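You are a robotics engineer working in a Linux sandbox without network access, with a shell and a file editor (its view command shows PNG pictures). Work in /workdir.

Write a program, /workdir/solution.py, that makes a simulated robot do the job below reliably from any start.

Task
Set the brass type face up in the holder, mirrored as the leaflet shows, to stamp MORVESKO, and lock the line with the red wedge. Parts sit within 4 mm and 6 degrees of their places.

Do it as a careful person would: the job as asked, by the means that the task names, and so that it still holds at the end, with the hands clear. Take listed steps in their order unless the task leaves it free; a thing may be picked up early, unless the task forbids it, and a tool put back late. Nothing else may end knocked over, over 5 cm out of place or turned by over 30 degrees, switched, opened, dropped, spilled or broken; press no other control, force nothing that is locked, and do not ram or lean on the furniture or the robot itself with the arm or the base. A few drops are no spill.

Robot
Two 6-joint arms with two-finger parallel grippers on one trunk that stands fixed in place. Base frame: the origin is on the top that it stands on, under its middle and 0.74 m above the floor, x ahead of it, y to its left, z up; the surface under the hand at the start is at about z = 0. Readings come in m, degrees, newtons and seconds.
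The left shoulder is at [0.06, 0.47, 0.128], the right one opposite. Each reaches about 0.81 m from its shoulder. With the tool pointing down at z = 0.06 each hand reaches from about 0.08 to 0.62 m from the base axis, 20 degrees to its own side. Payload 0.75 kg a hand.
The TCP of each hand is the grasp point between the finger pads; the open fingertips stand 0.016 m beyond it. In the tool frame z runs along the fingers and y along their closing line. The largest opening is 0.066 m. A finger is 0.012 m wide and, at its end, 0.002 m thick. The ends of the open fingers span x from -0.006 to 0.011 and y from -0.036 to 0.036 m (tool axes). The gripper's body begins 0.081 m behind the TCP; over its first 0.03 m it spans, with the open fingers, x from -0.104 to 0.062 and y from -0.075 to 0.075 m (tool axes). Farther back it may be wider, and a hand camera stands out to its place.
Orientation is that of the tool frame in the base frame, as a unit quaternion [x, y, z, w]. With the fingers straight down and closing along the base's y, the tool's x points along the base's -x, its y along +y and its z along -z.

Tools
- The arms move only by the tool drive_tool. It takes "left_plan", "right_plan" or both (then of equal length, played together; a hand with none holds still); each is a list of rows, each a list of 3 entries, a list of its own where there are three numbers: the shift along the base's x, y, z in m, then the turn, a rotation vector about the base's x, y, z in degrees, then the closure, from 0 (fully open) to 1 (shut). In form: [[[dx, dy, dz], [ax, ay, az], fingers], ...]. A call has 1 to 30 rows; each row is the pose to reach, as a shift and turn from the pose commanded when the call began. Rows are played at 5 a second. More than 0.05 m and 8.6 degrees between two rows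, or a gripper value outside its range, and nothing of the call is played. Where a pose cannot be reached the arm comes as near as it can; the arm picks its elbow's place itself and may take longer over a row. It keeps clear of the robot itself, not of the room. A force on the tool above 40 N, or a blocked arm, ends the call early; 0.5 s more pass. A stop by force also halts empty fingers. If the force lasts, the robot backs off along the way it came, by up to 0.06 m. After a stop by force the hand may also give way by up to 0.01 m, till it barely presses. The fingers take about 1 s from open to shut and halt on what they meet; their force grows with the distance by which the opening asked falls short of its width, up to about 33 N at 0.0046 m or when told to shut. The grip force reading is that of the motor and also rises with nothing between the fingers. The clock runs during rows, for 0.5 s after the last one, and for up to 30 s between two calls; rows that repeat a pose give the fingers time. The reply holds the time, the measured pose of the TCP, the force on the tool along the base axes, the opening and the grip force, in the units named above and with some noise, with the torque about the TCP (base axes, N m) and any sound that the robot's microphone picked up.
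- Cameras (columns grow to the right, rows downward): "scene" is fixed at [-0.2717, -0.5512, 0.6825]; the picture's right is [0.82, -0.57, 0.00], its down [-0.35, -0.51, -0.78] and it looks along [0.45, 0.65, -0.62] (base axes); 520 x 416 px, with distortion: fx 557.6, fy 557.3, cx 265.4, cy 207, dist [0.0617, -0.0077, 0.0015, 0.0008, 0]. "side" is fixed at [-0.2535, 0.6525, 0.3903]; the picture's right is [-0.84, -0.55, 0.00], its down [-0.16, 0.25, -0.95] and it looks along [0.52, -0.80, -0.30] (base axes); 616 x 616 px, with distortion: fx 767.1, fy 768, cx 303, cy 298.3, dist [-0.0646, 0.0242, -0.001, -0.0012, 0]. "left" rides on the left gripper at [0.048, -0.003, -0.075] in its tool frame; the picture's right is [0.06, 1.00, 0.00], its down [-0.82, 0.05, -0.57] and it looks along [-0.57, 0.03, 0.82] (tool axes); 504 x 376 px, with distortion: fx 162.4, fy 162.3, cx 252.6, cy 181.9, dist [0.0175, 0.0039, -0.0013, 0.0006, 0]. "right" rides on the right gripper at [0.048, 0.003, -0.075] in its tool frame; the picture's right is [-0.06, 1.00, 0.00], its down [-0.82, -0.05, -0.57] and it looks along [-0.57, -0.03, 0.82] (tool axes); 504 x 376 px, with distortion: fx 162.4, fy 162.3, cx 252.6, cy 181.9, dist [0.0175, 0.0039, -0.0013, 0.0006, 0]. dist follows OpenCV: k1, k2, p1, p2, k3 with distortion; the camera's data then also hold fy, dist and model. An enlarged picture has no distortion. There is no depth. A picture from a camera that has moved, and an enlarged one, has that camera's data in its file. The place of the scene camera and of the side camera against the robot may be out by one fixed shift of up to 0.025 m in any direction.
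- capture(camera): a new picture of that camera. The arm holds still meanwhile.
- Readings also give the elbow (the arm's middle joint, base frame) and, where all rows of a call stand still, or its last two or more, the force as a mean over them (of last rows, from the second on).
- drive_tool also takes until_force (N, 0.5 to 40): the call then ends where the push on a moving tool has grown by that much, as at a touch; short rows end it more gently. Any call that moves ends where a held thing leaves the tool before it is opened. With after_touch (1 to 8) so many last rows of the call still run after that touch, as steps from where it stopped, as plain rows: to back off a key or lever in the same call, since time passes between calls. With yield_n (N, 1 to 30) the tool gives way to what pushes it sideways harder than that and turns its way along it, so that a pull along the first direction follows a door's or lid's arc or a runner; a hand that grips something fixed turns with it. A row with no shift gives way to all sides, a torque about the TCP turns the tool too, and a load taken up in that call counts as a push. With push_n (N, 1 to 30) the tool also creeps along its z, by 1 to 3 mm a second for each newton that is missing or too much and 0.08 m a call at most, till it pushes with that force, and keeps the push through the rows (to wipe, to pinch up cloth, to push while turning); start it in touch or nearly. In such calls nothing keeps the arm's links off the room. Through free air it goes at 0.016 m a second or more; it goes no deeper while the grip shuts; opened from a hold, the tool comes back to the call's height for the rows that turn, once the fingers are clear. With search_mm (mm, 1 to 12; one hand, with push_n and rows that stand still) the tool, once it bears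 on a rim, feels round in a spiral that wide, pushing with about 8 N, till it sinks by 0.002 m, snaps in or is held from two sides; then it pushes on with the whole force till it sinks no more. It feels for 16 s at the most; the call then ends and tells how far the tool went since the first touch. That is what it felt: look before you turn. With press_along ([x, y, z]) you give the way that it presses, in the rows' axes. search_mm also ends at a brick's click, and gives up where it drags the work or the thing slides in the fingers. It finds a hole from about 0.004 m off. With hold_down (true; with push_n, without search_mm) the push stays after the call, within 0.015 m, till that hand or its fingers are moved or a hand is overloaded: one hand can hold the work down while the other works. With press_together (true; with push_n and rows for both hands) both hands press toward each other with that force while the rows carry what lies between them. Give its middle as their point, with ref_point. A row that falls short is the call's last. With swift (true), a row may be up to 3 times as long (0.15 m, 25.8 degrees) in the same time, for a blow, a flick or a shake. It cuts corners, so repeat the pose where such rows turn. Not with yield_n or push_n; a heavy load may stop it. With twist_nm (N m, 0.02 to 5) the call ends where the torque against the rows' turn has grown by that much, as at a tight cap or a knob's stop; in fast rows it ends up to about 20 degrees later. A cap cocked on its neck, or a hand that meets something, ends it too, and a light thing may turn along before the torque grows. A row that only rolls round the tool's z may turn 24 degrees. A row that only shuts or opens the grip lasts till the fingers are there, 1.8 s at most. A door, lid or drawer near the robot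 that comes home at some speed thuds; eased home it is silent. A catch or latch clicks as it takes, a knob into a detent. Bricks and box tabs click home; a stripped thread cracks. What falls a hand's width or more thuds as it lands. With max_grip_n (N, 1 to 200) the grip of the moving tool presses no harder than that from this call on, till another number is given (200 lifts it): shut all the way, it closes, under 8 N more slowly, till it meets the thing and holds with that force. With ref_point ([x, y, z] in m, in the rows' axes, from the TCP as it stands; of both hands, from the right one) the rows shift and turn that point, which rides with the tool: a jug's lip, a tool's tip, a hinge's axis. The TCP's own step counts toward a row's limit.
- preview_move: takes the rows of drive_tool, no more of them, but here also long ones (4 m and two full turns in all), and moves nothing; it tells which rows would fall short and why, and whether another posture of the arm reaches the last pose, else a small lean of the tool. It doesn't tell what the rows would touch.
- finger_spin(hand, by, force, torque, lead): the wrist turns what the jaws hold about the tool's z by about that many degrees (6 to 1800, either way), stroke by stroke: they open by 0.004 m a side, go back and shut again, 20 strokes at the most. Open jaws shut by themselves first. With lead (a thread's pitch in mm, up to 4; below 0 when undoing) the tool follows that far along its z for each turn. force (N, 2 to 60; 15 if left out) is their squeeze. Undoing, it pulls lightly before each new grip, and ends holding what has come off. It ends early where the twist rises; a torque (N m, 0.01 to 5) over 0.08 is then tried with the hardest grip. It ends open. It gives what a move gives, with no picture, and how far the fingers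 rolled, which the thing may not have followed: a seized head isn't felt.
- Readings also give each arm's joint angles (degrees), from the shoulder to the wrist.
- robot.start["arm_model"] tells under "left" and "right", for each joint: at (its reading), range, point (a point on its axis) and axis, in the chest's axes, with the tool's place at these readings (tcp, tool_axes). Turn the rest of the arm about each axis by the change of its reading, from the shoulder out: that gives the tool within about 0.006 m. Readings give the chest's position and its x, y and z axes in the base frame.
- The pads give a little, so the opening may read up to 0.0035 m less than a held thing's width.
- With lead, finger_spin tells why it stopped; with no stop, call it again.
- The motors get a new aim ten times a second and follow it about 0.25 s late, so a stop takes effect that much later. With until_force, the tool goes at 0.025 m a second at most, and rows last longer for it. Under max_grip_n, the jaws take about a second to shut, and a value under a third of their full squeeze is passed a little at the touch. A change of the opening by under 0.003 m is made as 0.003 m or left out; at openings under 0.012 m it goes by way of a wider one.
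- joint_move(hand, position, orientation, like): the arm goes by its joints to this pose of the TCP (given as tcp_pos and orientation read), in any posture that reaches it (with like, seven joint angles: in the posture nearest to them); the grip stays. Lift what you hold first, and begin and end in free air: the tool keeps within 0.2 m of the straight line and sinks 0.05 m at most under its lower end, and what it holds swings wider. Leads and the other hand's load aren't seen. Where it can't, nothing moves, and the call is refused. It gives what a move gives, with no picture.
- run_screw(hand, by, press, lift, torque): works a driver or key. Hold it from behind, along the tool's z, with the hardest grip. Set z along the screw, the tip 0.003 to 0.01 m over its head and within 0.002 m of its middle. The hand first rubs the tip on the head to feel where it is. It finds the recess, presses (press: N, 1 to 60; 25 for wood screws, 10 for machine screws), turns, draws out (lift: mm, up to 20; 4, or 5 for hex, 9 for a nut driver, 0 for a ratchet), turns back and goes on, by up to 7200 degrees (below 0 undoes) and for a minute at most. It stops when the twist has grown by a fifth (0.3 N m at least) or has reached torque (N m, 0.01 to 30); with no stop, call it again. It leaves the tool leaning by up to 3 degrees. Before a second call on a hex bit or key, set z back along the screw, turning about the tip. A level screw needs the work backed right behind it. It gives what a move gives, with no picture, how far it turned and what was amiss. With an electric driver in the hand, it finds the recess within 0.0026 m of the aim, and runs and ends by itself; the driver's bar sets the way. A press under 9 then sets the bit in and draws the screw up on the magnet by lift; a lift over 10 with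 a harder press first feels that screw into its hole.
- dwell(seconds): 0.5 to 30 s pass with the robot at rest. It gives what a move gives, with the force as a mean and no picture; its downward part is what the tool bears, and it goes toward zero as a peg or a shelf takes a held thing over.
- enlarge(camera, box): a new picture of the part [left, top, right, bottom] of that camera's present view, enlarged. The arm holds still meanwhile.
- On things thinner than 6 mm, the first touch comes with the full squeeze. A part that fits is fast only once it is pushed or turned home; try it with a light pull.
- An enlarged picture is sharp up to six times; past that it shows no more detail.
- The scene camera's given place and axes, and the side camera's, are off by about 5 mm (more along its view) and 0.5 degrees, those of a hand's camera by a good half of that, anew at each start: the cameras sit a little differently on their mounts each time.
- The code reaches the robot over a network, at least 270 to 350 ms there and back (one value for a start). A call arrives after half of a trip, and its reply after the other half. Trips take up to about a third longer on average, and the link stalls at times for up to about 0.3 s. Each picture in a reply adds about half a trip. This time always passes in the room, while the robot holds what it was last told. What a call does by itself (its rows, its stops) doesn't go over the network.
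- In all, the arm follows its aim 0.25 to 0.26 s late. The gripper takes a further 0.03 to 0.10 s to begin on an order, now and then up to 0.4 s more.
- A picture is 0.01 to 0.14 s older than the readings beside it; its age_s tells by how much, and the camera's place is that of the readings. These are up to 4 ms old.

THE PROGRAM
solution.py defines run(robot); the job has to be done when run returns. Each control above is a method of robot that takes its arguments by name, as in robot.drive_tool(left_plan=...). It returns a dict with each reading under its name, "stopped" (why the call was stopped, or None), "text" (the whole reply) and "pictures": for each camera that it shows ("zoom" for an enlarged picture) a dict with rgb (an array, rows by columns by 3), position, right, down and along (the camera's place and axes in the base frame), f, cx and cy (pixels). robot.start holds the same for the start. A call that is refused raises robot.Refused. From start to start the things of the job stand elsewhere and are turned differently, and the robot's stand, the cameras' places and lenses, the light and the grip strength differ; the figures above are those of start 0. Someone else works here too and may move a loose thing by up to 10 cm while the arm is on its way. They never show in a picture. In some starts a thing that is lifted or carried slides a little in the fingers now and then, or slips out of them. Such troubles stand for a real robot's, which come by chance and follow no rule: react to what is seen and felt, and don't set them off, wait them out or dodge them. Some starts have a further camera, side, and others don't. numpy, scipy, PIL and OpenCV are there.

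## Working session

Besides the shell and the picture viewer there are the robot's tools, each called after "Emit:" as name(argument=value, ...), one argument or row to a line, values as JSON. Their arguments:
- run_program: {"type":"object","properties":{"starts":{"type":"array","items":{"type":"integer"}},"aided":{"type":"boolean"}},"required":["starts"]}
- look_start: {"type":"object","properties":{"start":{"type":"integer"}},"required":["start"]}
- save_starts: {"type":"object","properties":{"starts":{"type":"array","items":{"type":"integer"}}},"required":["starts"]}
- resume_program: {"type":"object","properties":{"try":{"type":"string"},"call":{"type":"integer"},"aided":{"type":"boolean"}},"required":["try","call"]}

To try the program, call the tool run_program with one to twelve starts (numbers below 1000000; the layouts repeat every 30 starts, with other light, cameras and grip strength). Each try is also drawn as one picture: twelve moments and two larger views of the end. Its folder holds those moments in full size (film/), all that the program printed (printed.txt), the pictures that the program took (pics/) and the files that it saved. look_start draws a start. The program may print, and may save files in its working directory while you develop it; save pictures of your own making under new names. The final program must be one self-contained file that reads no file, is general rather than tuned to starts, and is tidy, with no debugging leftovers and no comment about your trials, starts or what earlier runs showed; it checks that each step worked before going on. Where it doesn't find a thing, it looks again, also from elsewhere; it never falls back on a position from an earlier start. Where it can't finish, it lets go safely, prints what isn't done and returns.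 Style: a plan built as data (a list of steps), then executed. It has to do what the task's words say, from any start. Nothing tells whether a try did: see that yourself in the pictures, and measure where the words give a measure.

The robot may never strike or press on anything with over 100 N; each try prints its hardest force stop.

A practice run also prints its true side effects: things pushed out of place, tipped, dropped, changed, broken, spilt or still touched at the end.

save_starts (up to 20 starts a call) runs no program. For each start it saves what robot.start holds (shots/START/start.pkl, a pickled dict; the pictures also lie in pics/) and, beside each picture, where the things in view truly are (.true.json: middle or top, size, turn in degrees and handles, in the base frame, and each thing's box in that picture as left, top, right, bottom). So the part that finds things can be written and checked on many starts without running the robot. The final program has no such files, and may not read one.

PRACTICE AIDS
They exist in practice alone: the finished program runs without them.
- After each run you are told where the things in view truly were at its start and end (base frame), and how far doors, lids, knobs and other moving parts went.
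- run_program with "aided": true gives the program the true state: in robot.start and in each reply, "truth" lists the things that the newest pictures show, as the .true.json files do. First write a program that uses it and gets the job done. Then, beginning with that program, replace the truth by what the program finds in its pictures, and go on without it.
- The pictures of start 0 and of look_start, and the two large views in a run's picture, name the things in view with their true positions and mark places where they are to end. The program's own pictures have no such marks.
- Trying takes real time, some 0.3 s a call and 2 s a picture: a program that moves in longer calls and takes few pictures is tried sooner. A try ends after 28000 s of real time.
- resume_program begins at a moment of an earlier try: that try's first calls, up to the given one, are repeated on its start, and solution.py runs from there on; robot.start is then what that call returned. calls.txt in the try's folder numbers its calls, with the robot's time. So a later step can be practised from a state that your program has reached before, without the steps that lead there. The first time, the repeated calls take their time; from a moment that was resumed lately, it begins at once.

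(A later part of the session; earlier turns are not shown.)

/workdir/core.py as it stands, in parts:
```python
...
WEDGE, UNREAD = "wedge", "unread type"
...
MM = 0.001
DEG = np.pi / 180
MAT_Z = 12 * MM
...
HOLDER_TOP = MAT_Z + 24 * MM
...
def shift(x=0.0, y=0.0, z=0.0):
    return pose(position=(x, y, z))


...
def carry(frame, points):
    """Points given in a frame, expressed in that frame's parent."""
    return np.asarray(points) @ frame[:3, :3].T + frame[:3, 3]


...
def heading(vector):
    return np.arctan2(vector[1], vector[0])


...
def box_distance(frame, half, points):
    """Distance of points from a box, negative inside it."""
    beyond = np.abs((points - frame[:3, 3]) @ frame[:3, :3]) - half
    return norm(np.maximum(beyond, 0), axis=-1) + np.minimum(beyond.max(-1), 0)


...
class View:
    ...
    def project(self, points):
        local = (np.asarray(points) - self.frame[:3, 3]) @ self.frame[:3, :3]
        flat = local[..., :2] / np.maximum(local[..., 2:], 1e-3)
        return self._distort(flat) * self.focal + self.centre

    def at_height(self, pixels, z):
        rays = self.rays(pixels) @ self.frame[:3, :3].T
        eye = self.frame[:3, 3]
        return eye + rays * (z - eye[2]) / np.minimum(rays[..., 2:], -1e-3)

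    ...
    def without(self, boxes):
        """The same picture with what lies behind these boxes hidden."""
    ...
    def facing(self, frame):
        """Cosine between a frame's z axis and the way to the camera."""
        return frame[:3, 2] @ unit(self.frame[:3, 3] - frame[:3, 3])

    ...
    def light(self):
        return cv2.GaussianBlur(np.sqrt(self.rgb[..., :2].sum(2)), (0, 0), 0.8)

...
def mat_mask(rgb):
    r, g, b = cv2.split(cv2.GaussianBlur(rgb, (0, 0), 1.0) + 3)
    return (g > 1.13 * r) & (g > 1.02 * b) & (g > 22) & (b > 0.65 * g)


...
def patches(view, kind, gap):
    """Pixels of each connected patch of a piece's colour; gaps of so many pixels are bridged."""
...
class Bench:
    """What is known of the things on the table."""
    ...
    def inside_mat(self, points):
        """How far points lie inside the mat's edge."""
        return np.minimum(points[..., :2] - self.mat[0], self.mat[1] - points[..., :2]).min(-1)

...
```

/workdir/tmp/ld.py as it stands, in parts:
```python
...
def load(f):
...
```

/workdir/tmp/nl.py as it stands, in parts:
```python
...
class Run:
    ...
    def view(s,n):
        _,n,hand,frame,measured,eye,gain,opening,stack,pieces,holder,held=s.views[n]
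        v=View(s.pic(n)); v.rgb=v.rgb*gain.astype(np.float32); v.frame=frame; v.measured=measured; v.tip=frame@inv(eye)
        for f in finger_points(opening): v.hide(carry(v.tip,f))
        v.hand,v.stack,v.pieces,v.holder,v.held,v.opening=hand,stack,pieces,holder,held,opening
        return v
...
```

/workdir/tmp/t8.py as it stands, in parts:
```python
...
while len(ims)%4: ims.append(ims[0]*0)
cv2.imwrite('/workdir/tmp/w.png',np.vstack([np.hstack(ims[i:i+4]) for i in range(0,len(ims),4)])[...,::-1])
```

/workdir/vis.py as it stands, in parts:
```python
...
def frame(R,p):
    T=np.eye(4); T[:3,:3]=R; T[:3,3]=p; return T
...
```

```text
truly, at the end (base frame, m): brass type middle [0.272, -0.093, 0.036], turned -90.0 degrees; brass type middle [0.271, 0.016, 0.036], turned -90.0 degrees; brass type middle [0.271, -0.059, 0.036], turned -90.0 degrees; brass type middle [0.271, -0.043, 0.036], turned -90.0 degrees; brass type middle [0.271, -0.029, 0.036], turned -90.0 degrees; brass type middle [0.271, -0.015, 0.036], turned -90.0 degrees; brass type middle [0.272, 0.0, 0.036], turned -90.0 degrees; brass type middle [0.271, -0.075, 0.036], turned -90.0 degrees; locking wedge middle [0.272, 0.036, 0.034], turned -90.0 degrees; spare type middle [0.338, 0.216, 0.024], turned -90.0 degrees; spare type middle [0.268, -0.168, 0.024], turned -90.0 degrees; spare type middle [0.268, 0.164, 0.024], turned -90.0 degrees; beeswax tin middle [0.656, 0.532, 0.025], turned -75.0 degrees
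  3.9]
 477   746      moved [ 0.1 -0.2 -2.1] [0.7 0.5 2.9]
 478   748      moved [ 0.2  1.9 -0.9] [ 4.7 13.3 -1.4]
 479   749      moved [0.2 1.1 2.4] [ 4.3 10.6  0.6]
 483   753      refind S [-0.3 -0.6  0.1]
Done: set the S
 483   753    pick K[433.2 111.3  22.5] y-179 left g[0.  0.  3.5]
 492   771      relocate -> [-0.4  0.1  0. ]
 495   776      shut 16.9 30.5
 496   778    insert 6
 501   786      fit_holder [0.3 0.  0.1]
 501   786      refind K [-0.1 -0.1  0.4]
 505   792      moved [ 0.1 -2.9  1.6] [-0.7 -0.1  2.2]
 506   794      moved [-0.1  1.6 -0.2] [-4.2 12.9 -0.6]
 507   795      moved [0.4 0.1 3.5] [-1.2  2.7  9.2]
 511   799      refind K [ 0.3 -0.5 -0.1]
Done: set the K
 511   799    find_label O[193.3 179.6  10.5] y89
 518   808      relocate -> [0.  0.7 0. ]
 518   808      bears_label False
 518   808      bears_label False
 523   814      relocate -> [ 0.  -0.9  0. ]
 523   814      bears_label False
 523   814    pick O[193.3 179.4  10.5] y-90 left g[0.  0.  3.5]
 529   822      relocate -> [0.5 0.6 0. ]
 532   828      shut 17.0 30.8
 533   830    insert 7
 538   835      fit_holder [0.1 0.  0.1]
 538   835      refind O [-0.1  1.6  0.1]
 545   845      moved [ 0.2 -0.7  1. ] [ 0.7 -0.1  2.8]
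 546   847      moved [-0.1  2.  -0.1] [-4.9 12.6  0.7]
 547   848      moved [0.1 0.7 4.7] [-2.6  3.7 12.5]
 551   852      refind O [-0.1 -0.5 -0. ]
Done: set the O
 551   852    pick wedge[ 250.1 -141.    22.3] y-4 right g[0.  0.  3.5]
 560   866      relocate -> [ 0.8  0.3 -0. ]
 568   878      shut 17.0 31.0
 569   879    insert 8
 575   888      fit_holder [ 0.4 -0.5  0.1]
 575   888      refind wedge [ 0.   0.3 -0.3]
 582   898      moved [ 0.8  0.3 -0.1] [0.3 0.9 3. ]
 583   899      moved [ 0.5  0.  -0.6] [ 3.2  8.3 -3. ]
 584   901      moved [0.7 0.4 3. ] [3.5 9.2 6.2]
 588   904      refind wedge [ 0.1  0.8 -0. ]
Done: put in the wedge
 592   910    shut 0.0 24.3
 594   913    settle [-0.2 -0.8 -1.3]
 595   915    moved [ 0.9  1.  12.8] [-0.5 -1.5 17.3]
Done: push the wedge home
 601   923    refind M [ 0.2 -0.7  0.5]
 601   923    refind O [-0.8 -1.4  0.1]
 601   923    refind R [-0.6 -1.3 -0.4]
 604   926    refind V [-0.4 -1.5  0. ]
 604   926    refind E [-0.1 -1.4  0.4]
 604   926    refind S [-0.3 -0.7  0.2]
 607   928    refind K [-0.7 -1.2 -0.2]
 607   928    refind O [-1.1 -1.   0.1]
 607   928    refind wedge [-0.2 -0.2  0.6]
Done: inspect the line
Done: take the hands clear
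origin [295.9 309.9] calls 612 real 971 cpu 23

start 30: the program ran to its end; ended at 1211 s after 748 calls; force stops 0; side effects: none; picture: runs/013_start30/film.png
truly, at the start (base frame, m): brass type middle [0.13, 0.158, 0.024], turned -168.0 degrees; brass type middle [0.118, 0.222, 0.024], turned -148.0 degrees; brass type middle [0.251, -0.158, 0.024], turned 71.0 degrees; brass type middle [0.197, -0.167, 0.024], turned -105.0 degrees; brass type middle [0.284, -0.102, 0.024], turned 30.0 degrees; brass type middle [0.283, -0.25, 0.024], turned 174.0 degrees; brass type middle [0.312, 0.183, 0.024], turned -36.0 degrees; brass type middle [0.318, -0.107, 0.024], turned -153.0 degrees; locking wedge middle [0.231, -0.296, 0.022], turned -128.0 degrees; foil type leaflet middle [0.494, 0.076, 0.133], turned -89.0 degrees; spare type middle [0.168, -0.118, 0.024], turned -90.0 degrees; foil type board middle [0.226, 0.022, 0.01], turned -90.0 degrees; foil type holder middle [0.224, 0.022, 0.024], turned -90.0 degrees; spare type middle [0.238, 0.266, 0.024], turned -90.0 degrees; spare type middle [0.168, 0.214, 0.024], turned -90.0 degrees
truly, at the end (base frame, m): brass type middle [0.171, -0.044, 0.036], turned -90.0 degrees; brass type middle [0.171, 0.065, 0.036], turned -90.0 degrees; brass type middle [0.171, -0.01, 0.036], turned -90.0 degrees; brass type middle [0.171, 0.006, 0.036], turned -90.0 degrees; brass type middle [0.171, 0.021, 0.036], turned -90.0 degrees; brass type middle [0.171, 0.034, 0.036], turned -90.0 degrees; brass type middle [0.172, 0.049, 0.036], turned -90.0 degrees; brass type middle [0.171, -0.026, 0.036], turned -90.0 degrees; locking wedge middle [0.172, 0.084, 0.034], turned 90.0 degrees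; spare type middle [0.238, 0.266, 0.024], turned -90.0 degrees; spare type middle [0.168, 0.214, 0.024], turned -90.0 degrees; waxed thread cone middle [0.566, -0.558, 0.064], turned 40.0 degrees; beeswax tin middle [0.556, 0.582, 0.025], turned -75.0 degrees; spare type middle [0.168, -0.118, 0.024], turned -90.0 degrees

 595   968      fit_holder [-0.  -0.4  0.1]
 595   968      refind K [0.  0.6 0.5]
 597   972      moved [-0.  -0.6  0.2] [-0.8  0.1  2.2]
 598   974      moved [ 0.3  3.2 -0.6] [-2.2 12.1 -0.2]
 599   975      moved [0.4 1.9 2.8] [-0.5  5.3 13.1]
 603   979      refind K [0.4 1.6 0.2]
Done: set the K
 603   979    find_label O[118.8 222.5  22.5] y32
 608   986      relocate -> [-0.6  1.3  0. ]
 608   986      bears_label False
 608   986      bears_label False
 612   996      relocate -> [ 0.9 -1.2  0. ]
 612   996      bears_label True
 612   996    pick O[119.2 222.7  22.5] y-147 left g[0.  0.  4.2]
 617  1004      relocate -> [0.1 1.4 0. ]
 621  1011      shut 17.2 25.9
 622  1012    insert 7
 627  1019      fit_holder [ 0.1 -0.2  0.1]
 627  1019      refind O [0.  0.2 0.1]
 630  1024      moved [-0.5 -0.7  1. ] [-0.2  0.1  2.9]
 631  1026      moved [-0.3  3.1 -1.4] [-1.5 10.5 -0.1]
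 632  1027      moved [0.5 1.6 2.8] [-2.3  7.1 15.2]
 636  1032      refind O [ 0.   1.4 -0. ]
Done: set the O
 652  1054        replace unread?[161.2 105.3  22. ] y0 None
 652  1054    pick wedge[ 232.2 -294.4   22.2] y51 right g[ 0.  0. -3.]
 659  1066      relocate -> [-0.1  0.4 -0. ]
 667  1078      shut 16.8 25.8
 668  1079    put_down [253.  -46.   22.2] y-45 l0
 679  1096      settle [-1.  -1.3 -1.7]
 680  1098      moved [-0.7 -0.6  4. ] [-1.2 -3.4  8.8]
 681  1100      moved [-0.4  0.2  7. ] [-1.2 -1.7 14.6]
 683  1104    pick wedge[252.6 -45.8  22.2] y-45 left g[0.  0.  3.5]
 693  1124      relocate -> [-1.2  0.7 -0. ]
 703  1139      shut 16.8 26.3
 704  1140    insert 8
 711  1159      fit_holder [-0.  0.  0.]
 711  1159      refind wedge [ 0.  -0.3  0.5]
 718  1169      moved [0.5 0.4 1.8] [-0.3  4.   4.6]
 719  1171      moved [0.4 0.2 1.5] [-0.7  3.4  3.2]
 720  1172      moved [0.3 0.1 2.5] [0.1 1.5 5.7]
 724  1176      refind wedge [0.1 0.8 0.2]
Done: put in the wedge
 728  1182    shut 0.0 20.4
 730  1187    moved [ 0.2 -1.1 12.9] [-3.2  8.7 31.1]
Done: push the wedge home
 736  1194    refind M None
 736  1194    refind O [-1.5 -1.3  0.5]
 736  1194    refind R [-1.8 -1.7  0.1]
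 739  1197    refind M [-0.9 -0.2  0.1]
 742  1200    refind V [-0.8 -1.   0.1]
 742  1200    refind E [-1.  -0.4  0. ]
 742  1200    refind S [-0.5  0.4  0.1]
 745  1202    refind K [ 0.2  0.4 -0.2]
 745  1202    refind O [ 0.1  0.7 -0. ]
 745  1202    refind wedge [ 0.6  0.2 -0.2]
Done: inspect the line
Done: take the hands clear
origin [246.7 363.3] calls 748 real 1283 cpu 30
```

```bash
cd /workdir; for s in 7 19; do echo == $s; grep -v "moved\|fit_holder\|look \|shut\|refind\|bears" runs/013_start$s/printed.txt | cut -c1-150 | sed -n '14,62p'; done
```

```text
== 7
 121   167    replace unread?[333.1 223.1  22. ] y0 A[333.4 223.6  22.5] y-89
 124   169    replace unread?[367.  267.7  22. ] y0 O[366.5 267.5  22.5] y37
 132   180    replace unread?[ 264.6 -102.2   22. ] y0 None
 146   200    replace unread?[283.8 -92.5  22. ] y0 None
 149   202    replace unread?[ 262.5 -159.3   22. ] y0 T[ 262.6 -160.    22.5] y-90
 152   205    replace unread?[ 311.3 -192.1   22. ] y0 O[ 311.5 -192.4   22.5] y109
 155   207    replace unread?[ 370.9 -272.4   22. ] y0 V[ 369.2 -271.7   22.5] y-179
 165   227    replace wedge?[ 180.7 -184.1   22. ] y0 wedge[ 186.8 -181.3    9. ] y-90 z[-10.   0.   0.]
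 174   238    replace wedge?[ 191.  -163.1   22. ] y0 None
 177   241    replace unread?[ 416.8 -194.2   22. ] y0 R[ 416.3 -194.    22.5] y-93
 184   249    replace unread?[ 503.2 -195.1   22. ] y0 None
 189   255    replace unread?[ 243.2 -360.7   22. ] y0 S[ 245.2 -360.1   22.5] y94
Done: read the types
 189   255    pick M[171.7 176.3   9.5] y6 z[-9.9  1.3  0. ] left g[-3.  0. -0.]
 197   269      relocate -> [ 0.5 -0.1 -0. ]
 201   276    put_down [347.   35.   21.5] y75 l89
 202   278        !! drive_tool stopped in row 3 (left hand): the held thing left the tool; the commanded pose is now the measured one []
 202   278        TROUBLE stopped in row 3 (left hand): the held thing left the tool; the commanded pose is now the measured one
 202   278  recover 
 219   300        replace M?[168.1 212.2  22. ] y0 M[174.5 207.6   9. ] y81 z[-9.9  1.6  0. ]
 227   310        replace unread?[176.2 200.5  22. ] y0 None
 239   324        replace unread?[254.2  62.1  22. ] y0 None
 239   324    pick M[174.5 207.6   9. ] y81 z[-9.9  1.6  0. ] left g[ 0.  3. -0.]
 245   332      relocate -> [0.4 0.4 0. ]
 250   340    put_down [347.  35.  21.] y29 l89
 257   350      settle [ 0.5 -1.4  1.1]
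 275   376        replace M?[346.6  35.5  21. ] y0 M[347.2  34.6  21. ] y30 z[-5.   8.6  0. ]
 275   376    pick M[347.2  34.6  21. ] y30 z[-5.   8.6  0. ] left g[ 0.  -0.2  0. ]
 284   396      relocate -> [ 0.1  0.2 -0. ]
 292   408    put_down [347.  -90.   22.5] y180 l0
 308   438        replace M?[349.9 -91.1  22.5] y0 M[348.5 -90.4  22.5] y179
 308   438    pick M[348.5 -90.4  22.5] y179 right g[0.  0.  3.5]
 317   459      relocate -> [-0.6  0.5  0. ]
 323   467      settle [-1.1  0.6 -1.1]
 327   473    insert 0
Done: set the M
 360   523        replace unread?[ 277.9 -103.2   22. ] y0 unread[275.9 -98.4  -2.3] y170 z[-1.7  4.7 -8.7]
 367   532        replace unread?[ 503.  -195.2   22. ] y0 None
 375   542        replace unread?[ 502.9 -195.2   22. ] y0 None
 375   542    find_label O[ 311.5 -192.4   22.5] y109
 378   545      relocate -> [ 0.4 -0.8  0. ]
 382   550      relocate -> [0.7 0.7 0. ]
 382   550    pick O[ 312.6 -192.4   22.5] y-70 right g[0.  0.  3.5]
 388   557      relocate -> [-0.2 -0.6  0. ]
 397   570    insert 1
Done: set the O
 410   586    pick R[ 416.3 -194.    22.5] y-93 right g[0.  0.  3.5]
 415   592      relocate -> [-0.  -0.3  0. ]
 421   601    insert 2
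== 19
 105   152    replace unread?[242. -88.  22.] y0 None
 108   155    replace unread?[ 219.3 -165.9   22. ] y0 T[ 219.3 -166.5   22.5] y-90
 111   158    replace unread?[ 161.3 -205.2   22. ] y0 V[ 161.4 -205.9   22.5] y92
 126   183    replace unread?[ 218.6 -392.9   22. ] y0 unread[ 216.2 -388.2    9.2] y172 z[ 1.2  9.9 -0.4]
 133   193    replace unread?[ 323.1 -378.4   22. ] y0 None
 142   205    replace wedge?[ 350.5 -252.7   22. ] y0 wedge[ 352.4 -253.1   22.2] y25
 153   220    replace unread?[ 474.7 -193.2   22. ] y0 None
 156   223    replace unread?[ 386.3 -154.3   22. ] y0 R[ 385.6 -153.4   22.5] y90
 170   247    replace unread?[ 218.9 -112.6   22. ] y0 unread[ 233.6 -106.7   16.7] y-148 z[-5.8  1.5 -8. ]
Done: read the types
 170   247    pick M[337.4 214.8  22.5] y14 left g[0.  0.  4.2]
 178   264        TROUBLE the M is not where it was
 178   264  recover 
 188   275        replace M?[337.4 214.8  22.5] y14 None
 193   281        replace unread?[369.8 272.   22. ] y0 M[368.3 270.4  22.5] y31
 193   281    pick M[368.3 270.4  22.5] y31 left g[0.  0.  4.2]
 199   288      relocate -> [-0.2 -0.3  0. ]
 206   299    insert 0
Done: set the M
 223   327    find_label O[281.4  86.8  22.5] y55
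 229   335      relocate -> [-0.4  1.1  0. ]
 233   339      relocate -> [-0.3 -0.5  0. ]
 233   339    pick O[280.7  87.3  22.5] y-124 left g[0.  0.  4.2]
 238   347      relocate -> [0.8 0.5 0. ]
 244   357    insert 1
 255   371      settle [-0.6  1.3 -1.1]
Done: set the O
 262   379    pick R[ 385.6 -153.4   22.5] y90 right g[0.  0.  3.5]
 271   396      relocate -> [-0.2  1.7  0. ]
 276   403      settle [0.2 1.  1.1]
 278   406    insert 2
Done: set the R
 292   428    pick V[ 161.4 -205.9   22.5] y92 right g[0.  0.  3.5]
 299   442      relocate -> [ 0. -0.  0.]
 304   450    insert 3
Done: set the V
 323   478    pick E[379.  124.   22.5] y-23 left g[0.  0.  3.5]
 333   500      relocate -> [-1.1  0.4  0. ]
 339   509    insert 4
Done: set the E
 393   599        replace unread?[217.2  55.8  22. ] y0 None
 393   599    pick unread[ 216.2 -388.2    9.2] y172 z[ 1.2  9.9 -0.4] right g[ 0.   0.5 -0. ]
 398   608      relocate -> [ 0.2 -3.5 -0. ]
 402   614    put_down [303.  -96.   23.7] y-135 l8
 408   625      settle [ 1.  -0.7 -1.5]
 428   652        replace unread?[303.7 -98.5  23.7] y0 unread[303.7 -96.8  25.1] y-135 z[ -0.1  -0.  -10. ]
 435   661        replace unread?[ 475.7 -186.    22. ] y0 None
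 443   671        replace unread?[ 409.4 -335.2   22. ] y0 None
 470   718        replace unread?[212.4  54.9  22. ] y0 None
```

```bash
cd /workdir && for s in 7; do echo == $s; grep -v "moved\|fit_holder\|look \|shut\|refind\|bears" runs/013_start$s/printed.txt | cut -c1-150 | sed -n '70,112p'; done; grep -h "TROUBLE\|!!" runs/013_start{2,8,10,14,16,17,24,28,30}/printed.txt | cut -c1-150
cat > tmp/t10.py <<'EOF'
from nl import *
R=Run('013_start19'); ims=[]
ns=[n for n in R.views if R.calls[n][2]=='enlarge' and (112<n<=126 or 396<n<=428)]
for n in ns:
    V=R.view(n); im=np.clip(V.rgb,0,255).astype(np.uint8).copy()
    c=V.at_height(V.size/2,0.021)
    cv2.putText(im,'%d %s b%d %s'%(n,V.hand,heading(V.frame[:3,3]-c)/DEG,V.measured),(5,20),0,0.7,(255,255,0),2); ims.append(cv2.resize(im,(400,300)))
while len(ims)%5: ims.append(ims[0]*0)
cv2.imwrite('/workdir/tmp/w.png',np.vstack([np.hstack(ims[i:i+5]) for i in range(0,len(ims),5)])[...,::-1])
print(R.calls[398][4]['truth'])
EOF
cd tmp; python t10.py | cut -c1-600
```

```text
== 7
 479   698      relocate -> [ 0.8 -0.1  0. ]
 485   706      settle [-0.4 -0.1 -1.9]
 488   710    insert 4
 500   729      settle [ 0.9 -2.8  3.9]
Done: set the E
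 507   737    find_label S[ 245.2 -360.1   22.5] y94
 517   754      relocate -> [-1.   0.5  0. ]
 517   754    pick S[ 244.2 -359.6   22.5] y-85 right g[0.  0.  3.5]
 522   760        TROUBLE the S is not where it was
 522   760  recover 
 533   775        replace S?[ 244.2 -359.6   22.5] y-85 None
 536   777        replace unread?[ 301. -313.   22.] y0 S[ 301.7 -312.9   22.5] y94
 536   777    find_label S[ 301.7 -312.9   22.5] y94
 539   780      relocate -> [0.1 0.2 0. ]
 539   780    pick S[ 301.8 -312.7   22.5] y-85 right g[0.  0.  3.5]
 544   788      relocate -> [0.2 1.  0. ]
 551   799    insert 5
 553   803        !! drive_tool stopped in row 8 (right hand): the held thing left the tool; the commanded pose is now the measured one []
 553   803        TROUBLE stopped in row 8 (right hand): the held thing left the tool; the commanded pose is now the measured one
 553   803  recover 
 564   818        replace S?[ 279.1 -104.8   22. ] y0 None
 577   838        replace unread?[ 284.  -173.2   22. ] y0 None
 605   880        replace unread?[254.7  62.4  22. ] y0 None
 621   910        replace unread?[ 278.5 -172.4   22. ] y0 None
 621   910    TROUBLE there is no way to take hold of the unread type
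 621   910  recover 
 640   941        replace unread?[266.3 -96.9  -2.3] y0 unread[278.9 -95.6   1.3] y-85 z[-0.6  5.6 -8.3]
 668   983        replace unread?[254.7  62.6  22. ] y0 None
 684  1013        replace unread?[ 280.3 -172.2   22. ] y0 unread[ 282.2 -171.5   21.9] y-96 z[-9.9  1.2  0.4]
 690  1023        replace wedge?[ 505.1 -142.7   22. ] y0 None
 690  1023    pick unread[ 282.2 -171.5   21.9] y-96 z[-9.9  1.2  0.4] right g[ 0.  -3.  -0.1]
 696  1035        TROUBLE the unread type is not where it was
 696  1035  recover 
 714  1058        replace unread?[ 280.2 -172.2   21.9] y0 None
 720  1066        replace unread?[ 504.7 -174.1   22. ] y0 None
 735  1098        replace unread?[ 503.6 -183.3   22. ] y0 None
 747  1115        replace unread?[ 451.5 -328.2   22. ] y0 None
 775  1159        replace unread?[254.6  62.7  22. ] y0 None
 792  1191        replace unread?[ 279.3 -172.2   22. ] y0 None
 798  1200        replace wedge?[ 505.3 -142.8   22. ] y0 None
 805  1209        replace unread?[ 447.1 -203.6   22. ] y0 None
 815  1222        replace unread?[ 503.4 -179.7   22. ] y0 None
 815  1222    TROUBLE there is no way to take hold of the unread type
 510   813      TROUBLE the O doesn't sit right
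 216   334        TROUBLE the M is not where it was
 486   771      TROUBLE the E doesn't sit right
 311   516        TROUBLE the O is not where it was
 402   652      TROUBLE the R doesn't sit right
 554   892      !! drive_tool stopped in row 4 (right hand): the held thing left the tool; the commanded pose is now the measured one []
 554   892      TROUBLE stopped in row 4 (right hand): the held thing left the tool; the commanded pose is now the measured one
 303   464      TROUBLE the V doesn't sit right
 252   389      TROUBLE the O has slid in the fingers
 367   564      TROUBLE the V has slid in the fingers
 268   407      !! drive_tool stopped in row 4 (right hand): the held thing left the tool; the commanded pose is now the measured one []
 268   407      TROUBLE stopped in row 4 (right hand): the held thing left the tool; the commanded pose is now the measured one
[{'name': 'brass type', 'centre': [0.222, -0.093, 0.036], 'size': [0.019, 0.018, 0.023], 'yaw': -90.0, 'tilt': 0, 'foot_top_z': [0.024, 0.047]}, {'name': 'brass type', 'centre': [0.218, 0.273, 0.024], 'size': [0.017, 0.018, 0.023], 'yaw': -94.0, 'tilt': 0, 'foot_top_z': [0.012, 0.035]}, {'name': 'brass type', 'centre': [0.221, -0.059, 0.036], 'size': [0.015, 0.018, 0.023], 'yaw': -90.0, 'tilt': 0, 'foot_top_z': [0.024, 0.047]}, {'name': 'brass type', 'centre': [0.222, -0.044, 0.036], 'size': [0.016, 0.018, 0.023], 'yaw': -90.0, 'tilt': 0, 'foot_top_z': [0.024, 0.047]}, {'name': 'brass type', '
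```

View /workdir/tmp/w.png

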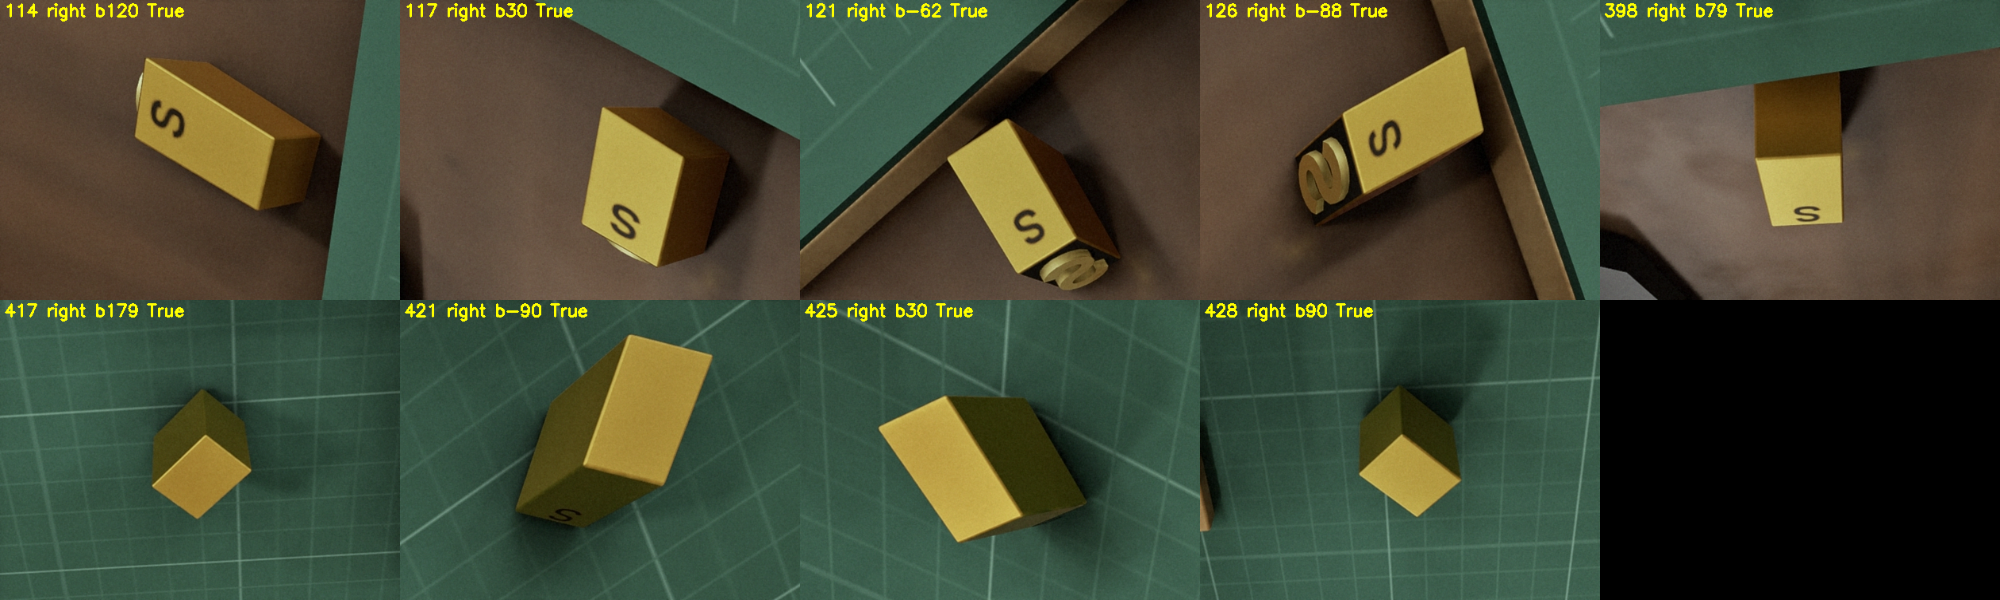

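```bash
cd /workdir && cat > tmp/t11.py <<'EOF'
from nl import *
import re
ims=[]
for s in (7,19,30,17,8):
    R=Run('013_start%d'%s); seen=[]
    for l in open(R.dir+'/printed.txt'):
        m=re.match(r'\s*(\d+).*replace (\w+)\?\[([^\]]*)\].* None',l)
        if not m: continue
        p=np.array(m.group(3).split(),float)*MM
        if any(norm(p-q)<0.03 for q in seen): continue
        seen.append(p); n=int(m.group(1))
        if n not in R.views: continue
        V=R.view(n); im=np.clip(V.rgb,0,255).astype(np.uint8).copy()
        cv2.circle(im,tuple(int(a) for a in V.project(p)),8,(0,255,255),2)
        cv2.putText(im,'%d:%d %s %d %d'%(s,n,m.group(2),p[0]/MM,p[1]/MM),(5,30),0,1,(255,255,0),2); ims.append(cv2.resize(im,(320,240)))
print(len(ims)); ims=ims[:30]
while len(ims)%6: ims.append(ims[0]*0)
cv2.imwrite('/workdir/tmp/w.png',np.vstack([np.hstack(ims[i:i+6]) for i in range(0,len(ims),6)])[...,::-1])
EOF
cd tmp; python t11.py | cut -c1-600
```

```text
35
```

View /workdir/tmp/w.png

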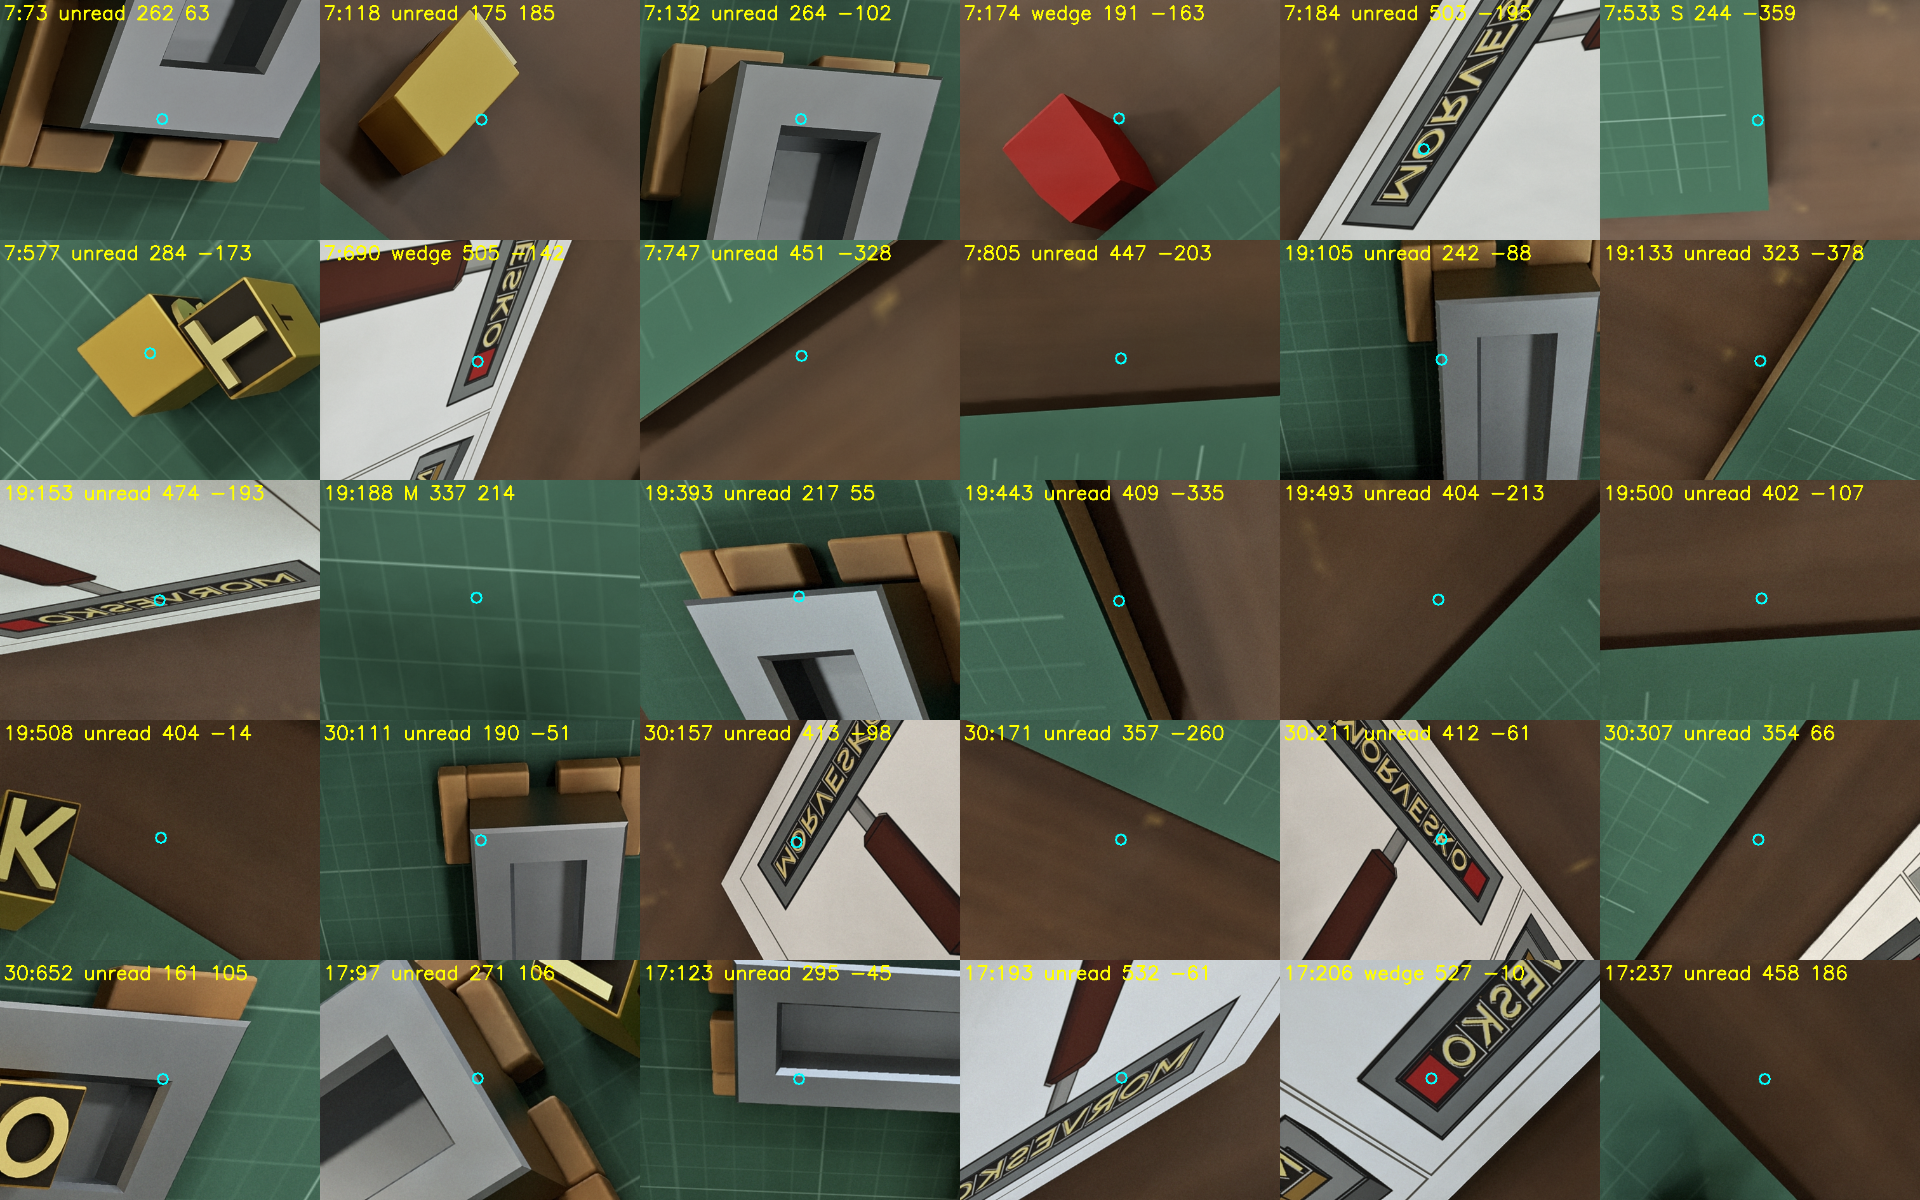

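```bash
cd /workdir && cat > tmp/t12.py <<'EOF'
from nl import *
rows=[]
for s in (1,2,7,8,10,14,16,17,19,24,28,30):
    R=Run('013_start%d'%s)
    H=[v[10] for v in R.views.values() if v[10] is not None][0]
    tr0=R.calls[19][4]['truth']
    b=Bench([]); b.mat=R.mat; b.leaflet=R.leaflet; b.holder=H
    alltr={}
    hb=[t for c in R.calls.values() for t in c[4].get('truth',[]) if 'holder' in t['name']][0]
    off=H[:3,3]-np.array([hb['centre'][0]-0.0528,hb['centre'][1],HOLDER_TOP])
    k=0
    for n,v in R.views.items():
        if R.calls[n][2]!='capture' or not v[4] or v[11]: continue
        k+=1
        if k>45: break
        V=R.view(n); tr=[t for t in R.calls[n][4]['truth'] if 'type' == t['name'][-4:] or 'wedge' in t['name']]
        V=V.without([b.handle,*b.cleats])
        matl=np.median(V.light[mat_mask(V.rgb)])
        for kind in (UNREAD,WEDGE):
            for patch in patches(V,kind,3):
                outline = V.at_height(cv2.convexHull(patch.astype(np.int32))[:, 0], MAT_Z + 10 * MM)
                m = cv2.moments((outline[:, :2] / MM).astype(np.float32))
                if not(m["m00"] > 90 and norm(np.ptp(outline, axis=0)) < 0.1): continue
                p=np.array([m["m10"] / m["m00"] * MM, m["m01"] / m["m00"] * MM, outline[0, 2]])
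                if V.facing(shift(*p))<np.cos(55*DEG): continue
                d=min([norm(V.at_height(V.project(p),t['centre'][2])-off-t['centre']) for t in tr]+[1])
                val=(V.red if kind==WEDGE else V.brass)[patch[:,1],patch[:,0]]; li=V.light[patch[:,1],patch[:,0]]/matl
                w=min(cv2.minAreaRect((outline[:,:2]/MM).astype(np.float32))[1])
                leaf=box_distance(*R.leaflet,V.at_height(V.project(p),0))
                hl=carry(inv(H),p)
                rows.append((s,n,kind==WEDGE,d/MM,m['m00'],w,np.percentile(val,80),np.percentile(li,90),leaf/MM,b.inside_mat(p)/MM,hl[0]/MM,hl[1]/MM))
rows=np.array(rows); np.save('blobs.npy',rows)
EOF
cd tmp; time python t12.py; python - <<'EOF'
import numpy as np
np.set_printoptions(precision=2,suppress=True,linewidth=200)
r=np.load('/workdir/tmp/blobs.npy')
for k in (0,1):
  a=r[r[:,2]==k]; t=a[a[:,3]<12]; f=a[a[:,3]>=16]
  print('kind',k,len(t),len(f))
  print(' true pct',np.percentile(t[:,4:9],[0,2,10,50],axis=0))
  leaf=f[:,8]<8; hold=(np.abs(f[:,10])<40)&(np.abs(f[:,11])<105)&~leaf; edge=(np.abs(f[:,9])<22)&~leaf&~hold; rest=~(leaf|hold|edge)
  for nm,m in (('leaf',leaf),('holder',hold),('edge',edge),('rest',rest)):
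    print(nm,m.sum()); 
    if m.sum(): print(np.percentile(f[m][:,4:8],[50,90,100],axis=0))
  print(f[rest][:14])
EOF
```

```text
kind 0 1739 303
 true pct [[ 90.26   3.98   0.74   0.77  18.52]
 [170.18   7.71   0.87   0.99  35.62]
 [332.15  15.19   1.     1.11  57.67]
 [538.86  20.44   1.     1.34 166.99]]
leaf 110
[[199.4    9.18   0.6    1.26]
 [485.34  12.71   0.68   1.39]
 [951.    16.19   0.91   1.46]]
holder 177
[[216.15   9.06   0.73   0.69]
 [419.2   15.71   0.86   0.76]
 [617.65  25.56   0.96   0.82]]
edge 3
[[252.4    4.95   0.75   0.73]
 [400.34   5.24   0.77   0.76]
 [437.32   5.31   0.78   0.76]]
rest 13
[[1408.08   22.27    1.      1.28]
 [1899.06   29.28    1.      1.35]
 [2131.58   30.52    1.      1.48]]
[[   8.     88.      0.     21.01 1513.92   21.44    1.      1.29  227.23   85.73   21.03  126.71]
 [   8.    116.      0.     22.3  2131.58   28.22    1.      1.23  172.76   91.55   26.85  126.47]
 [  14.     20.      0.     20.03 1408.08   20.79    1.      1.3   117.91   68.25  105.96  183.89]
 [  14.     22.      0.     19.32 1334.31   20.81    1.      1.28  119.13   68.03  106.18  183.7 ]
 [  14.     43.      0.     18.99 1655.16   23.99    1.      1.35  122.46   68.32  105.89  189.58]
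 [  14.    113.      0.     17.86 1244.04   22.27    1.      1.35  125.52   70.42  103.79  186.35]
 [  16.     98.      0.     16.74  159.24   12.47    1.      1.04   92.53   85.65   87.02  113.39]
 [  16.    155.      0.     20.65 1923.21   25.58    1.      1.16  253.44   32.5   -32.48 -131.69]
 [  16.    206.      0.     18.03  115.82    9.06    1.      0.94  194.44   64.88   -0.54  176.74]
 [  17.    105.      0.     16.93  142.91    9.58    1.      0.88  244.17   71.05    6.27 -128.96]
 [  28.    107.      0.     16.65 1324.47   24.6     1.      1.12  229.68   79.53   14.42  198.4 ]
 [  30.    140.      0.     16.1  1643.09   30.52    1.      1.48   75.35   40.76  132.41 -125.17]
 [  30.    150.      0.     16.4  1802.46   29.54    1.      1.33  118.04   46.2   126.96 -124.36]]
kind 1 157 86
 true pct [[ 90.32   5.84   0.89   0.63  71.42]
 [147.08   7.52   1.     1.04  77.84]
 [283.18  13.97   1.     1.1   93.85]
 [558.82  21.78   1.     1.17 249.38]]
leaf 86
[[166.95  10.61   1.     1.05]
 [420.41  14.21   1.     1.15]
 [698.49  17.6    1.     1.32]]
holder 0
edge 0
rest 0
[]
real	0m23.522s
user	0m22.050s
sys	0m1.321s
```

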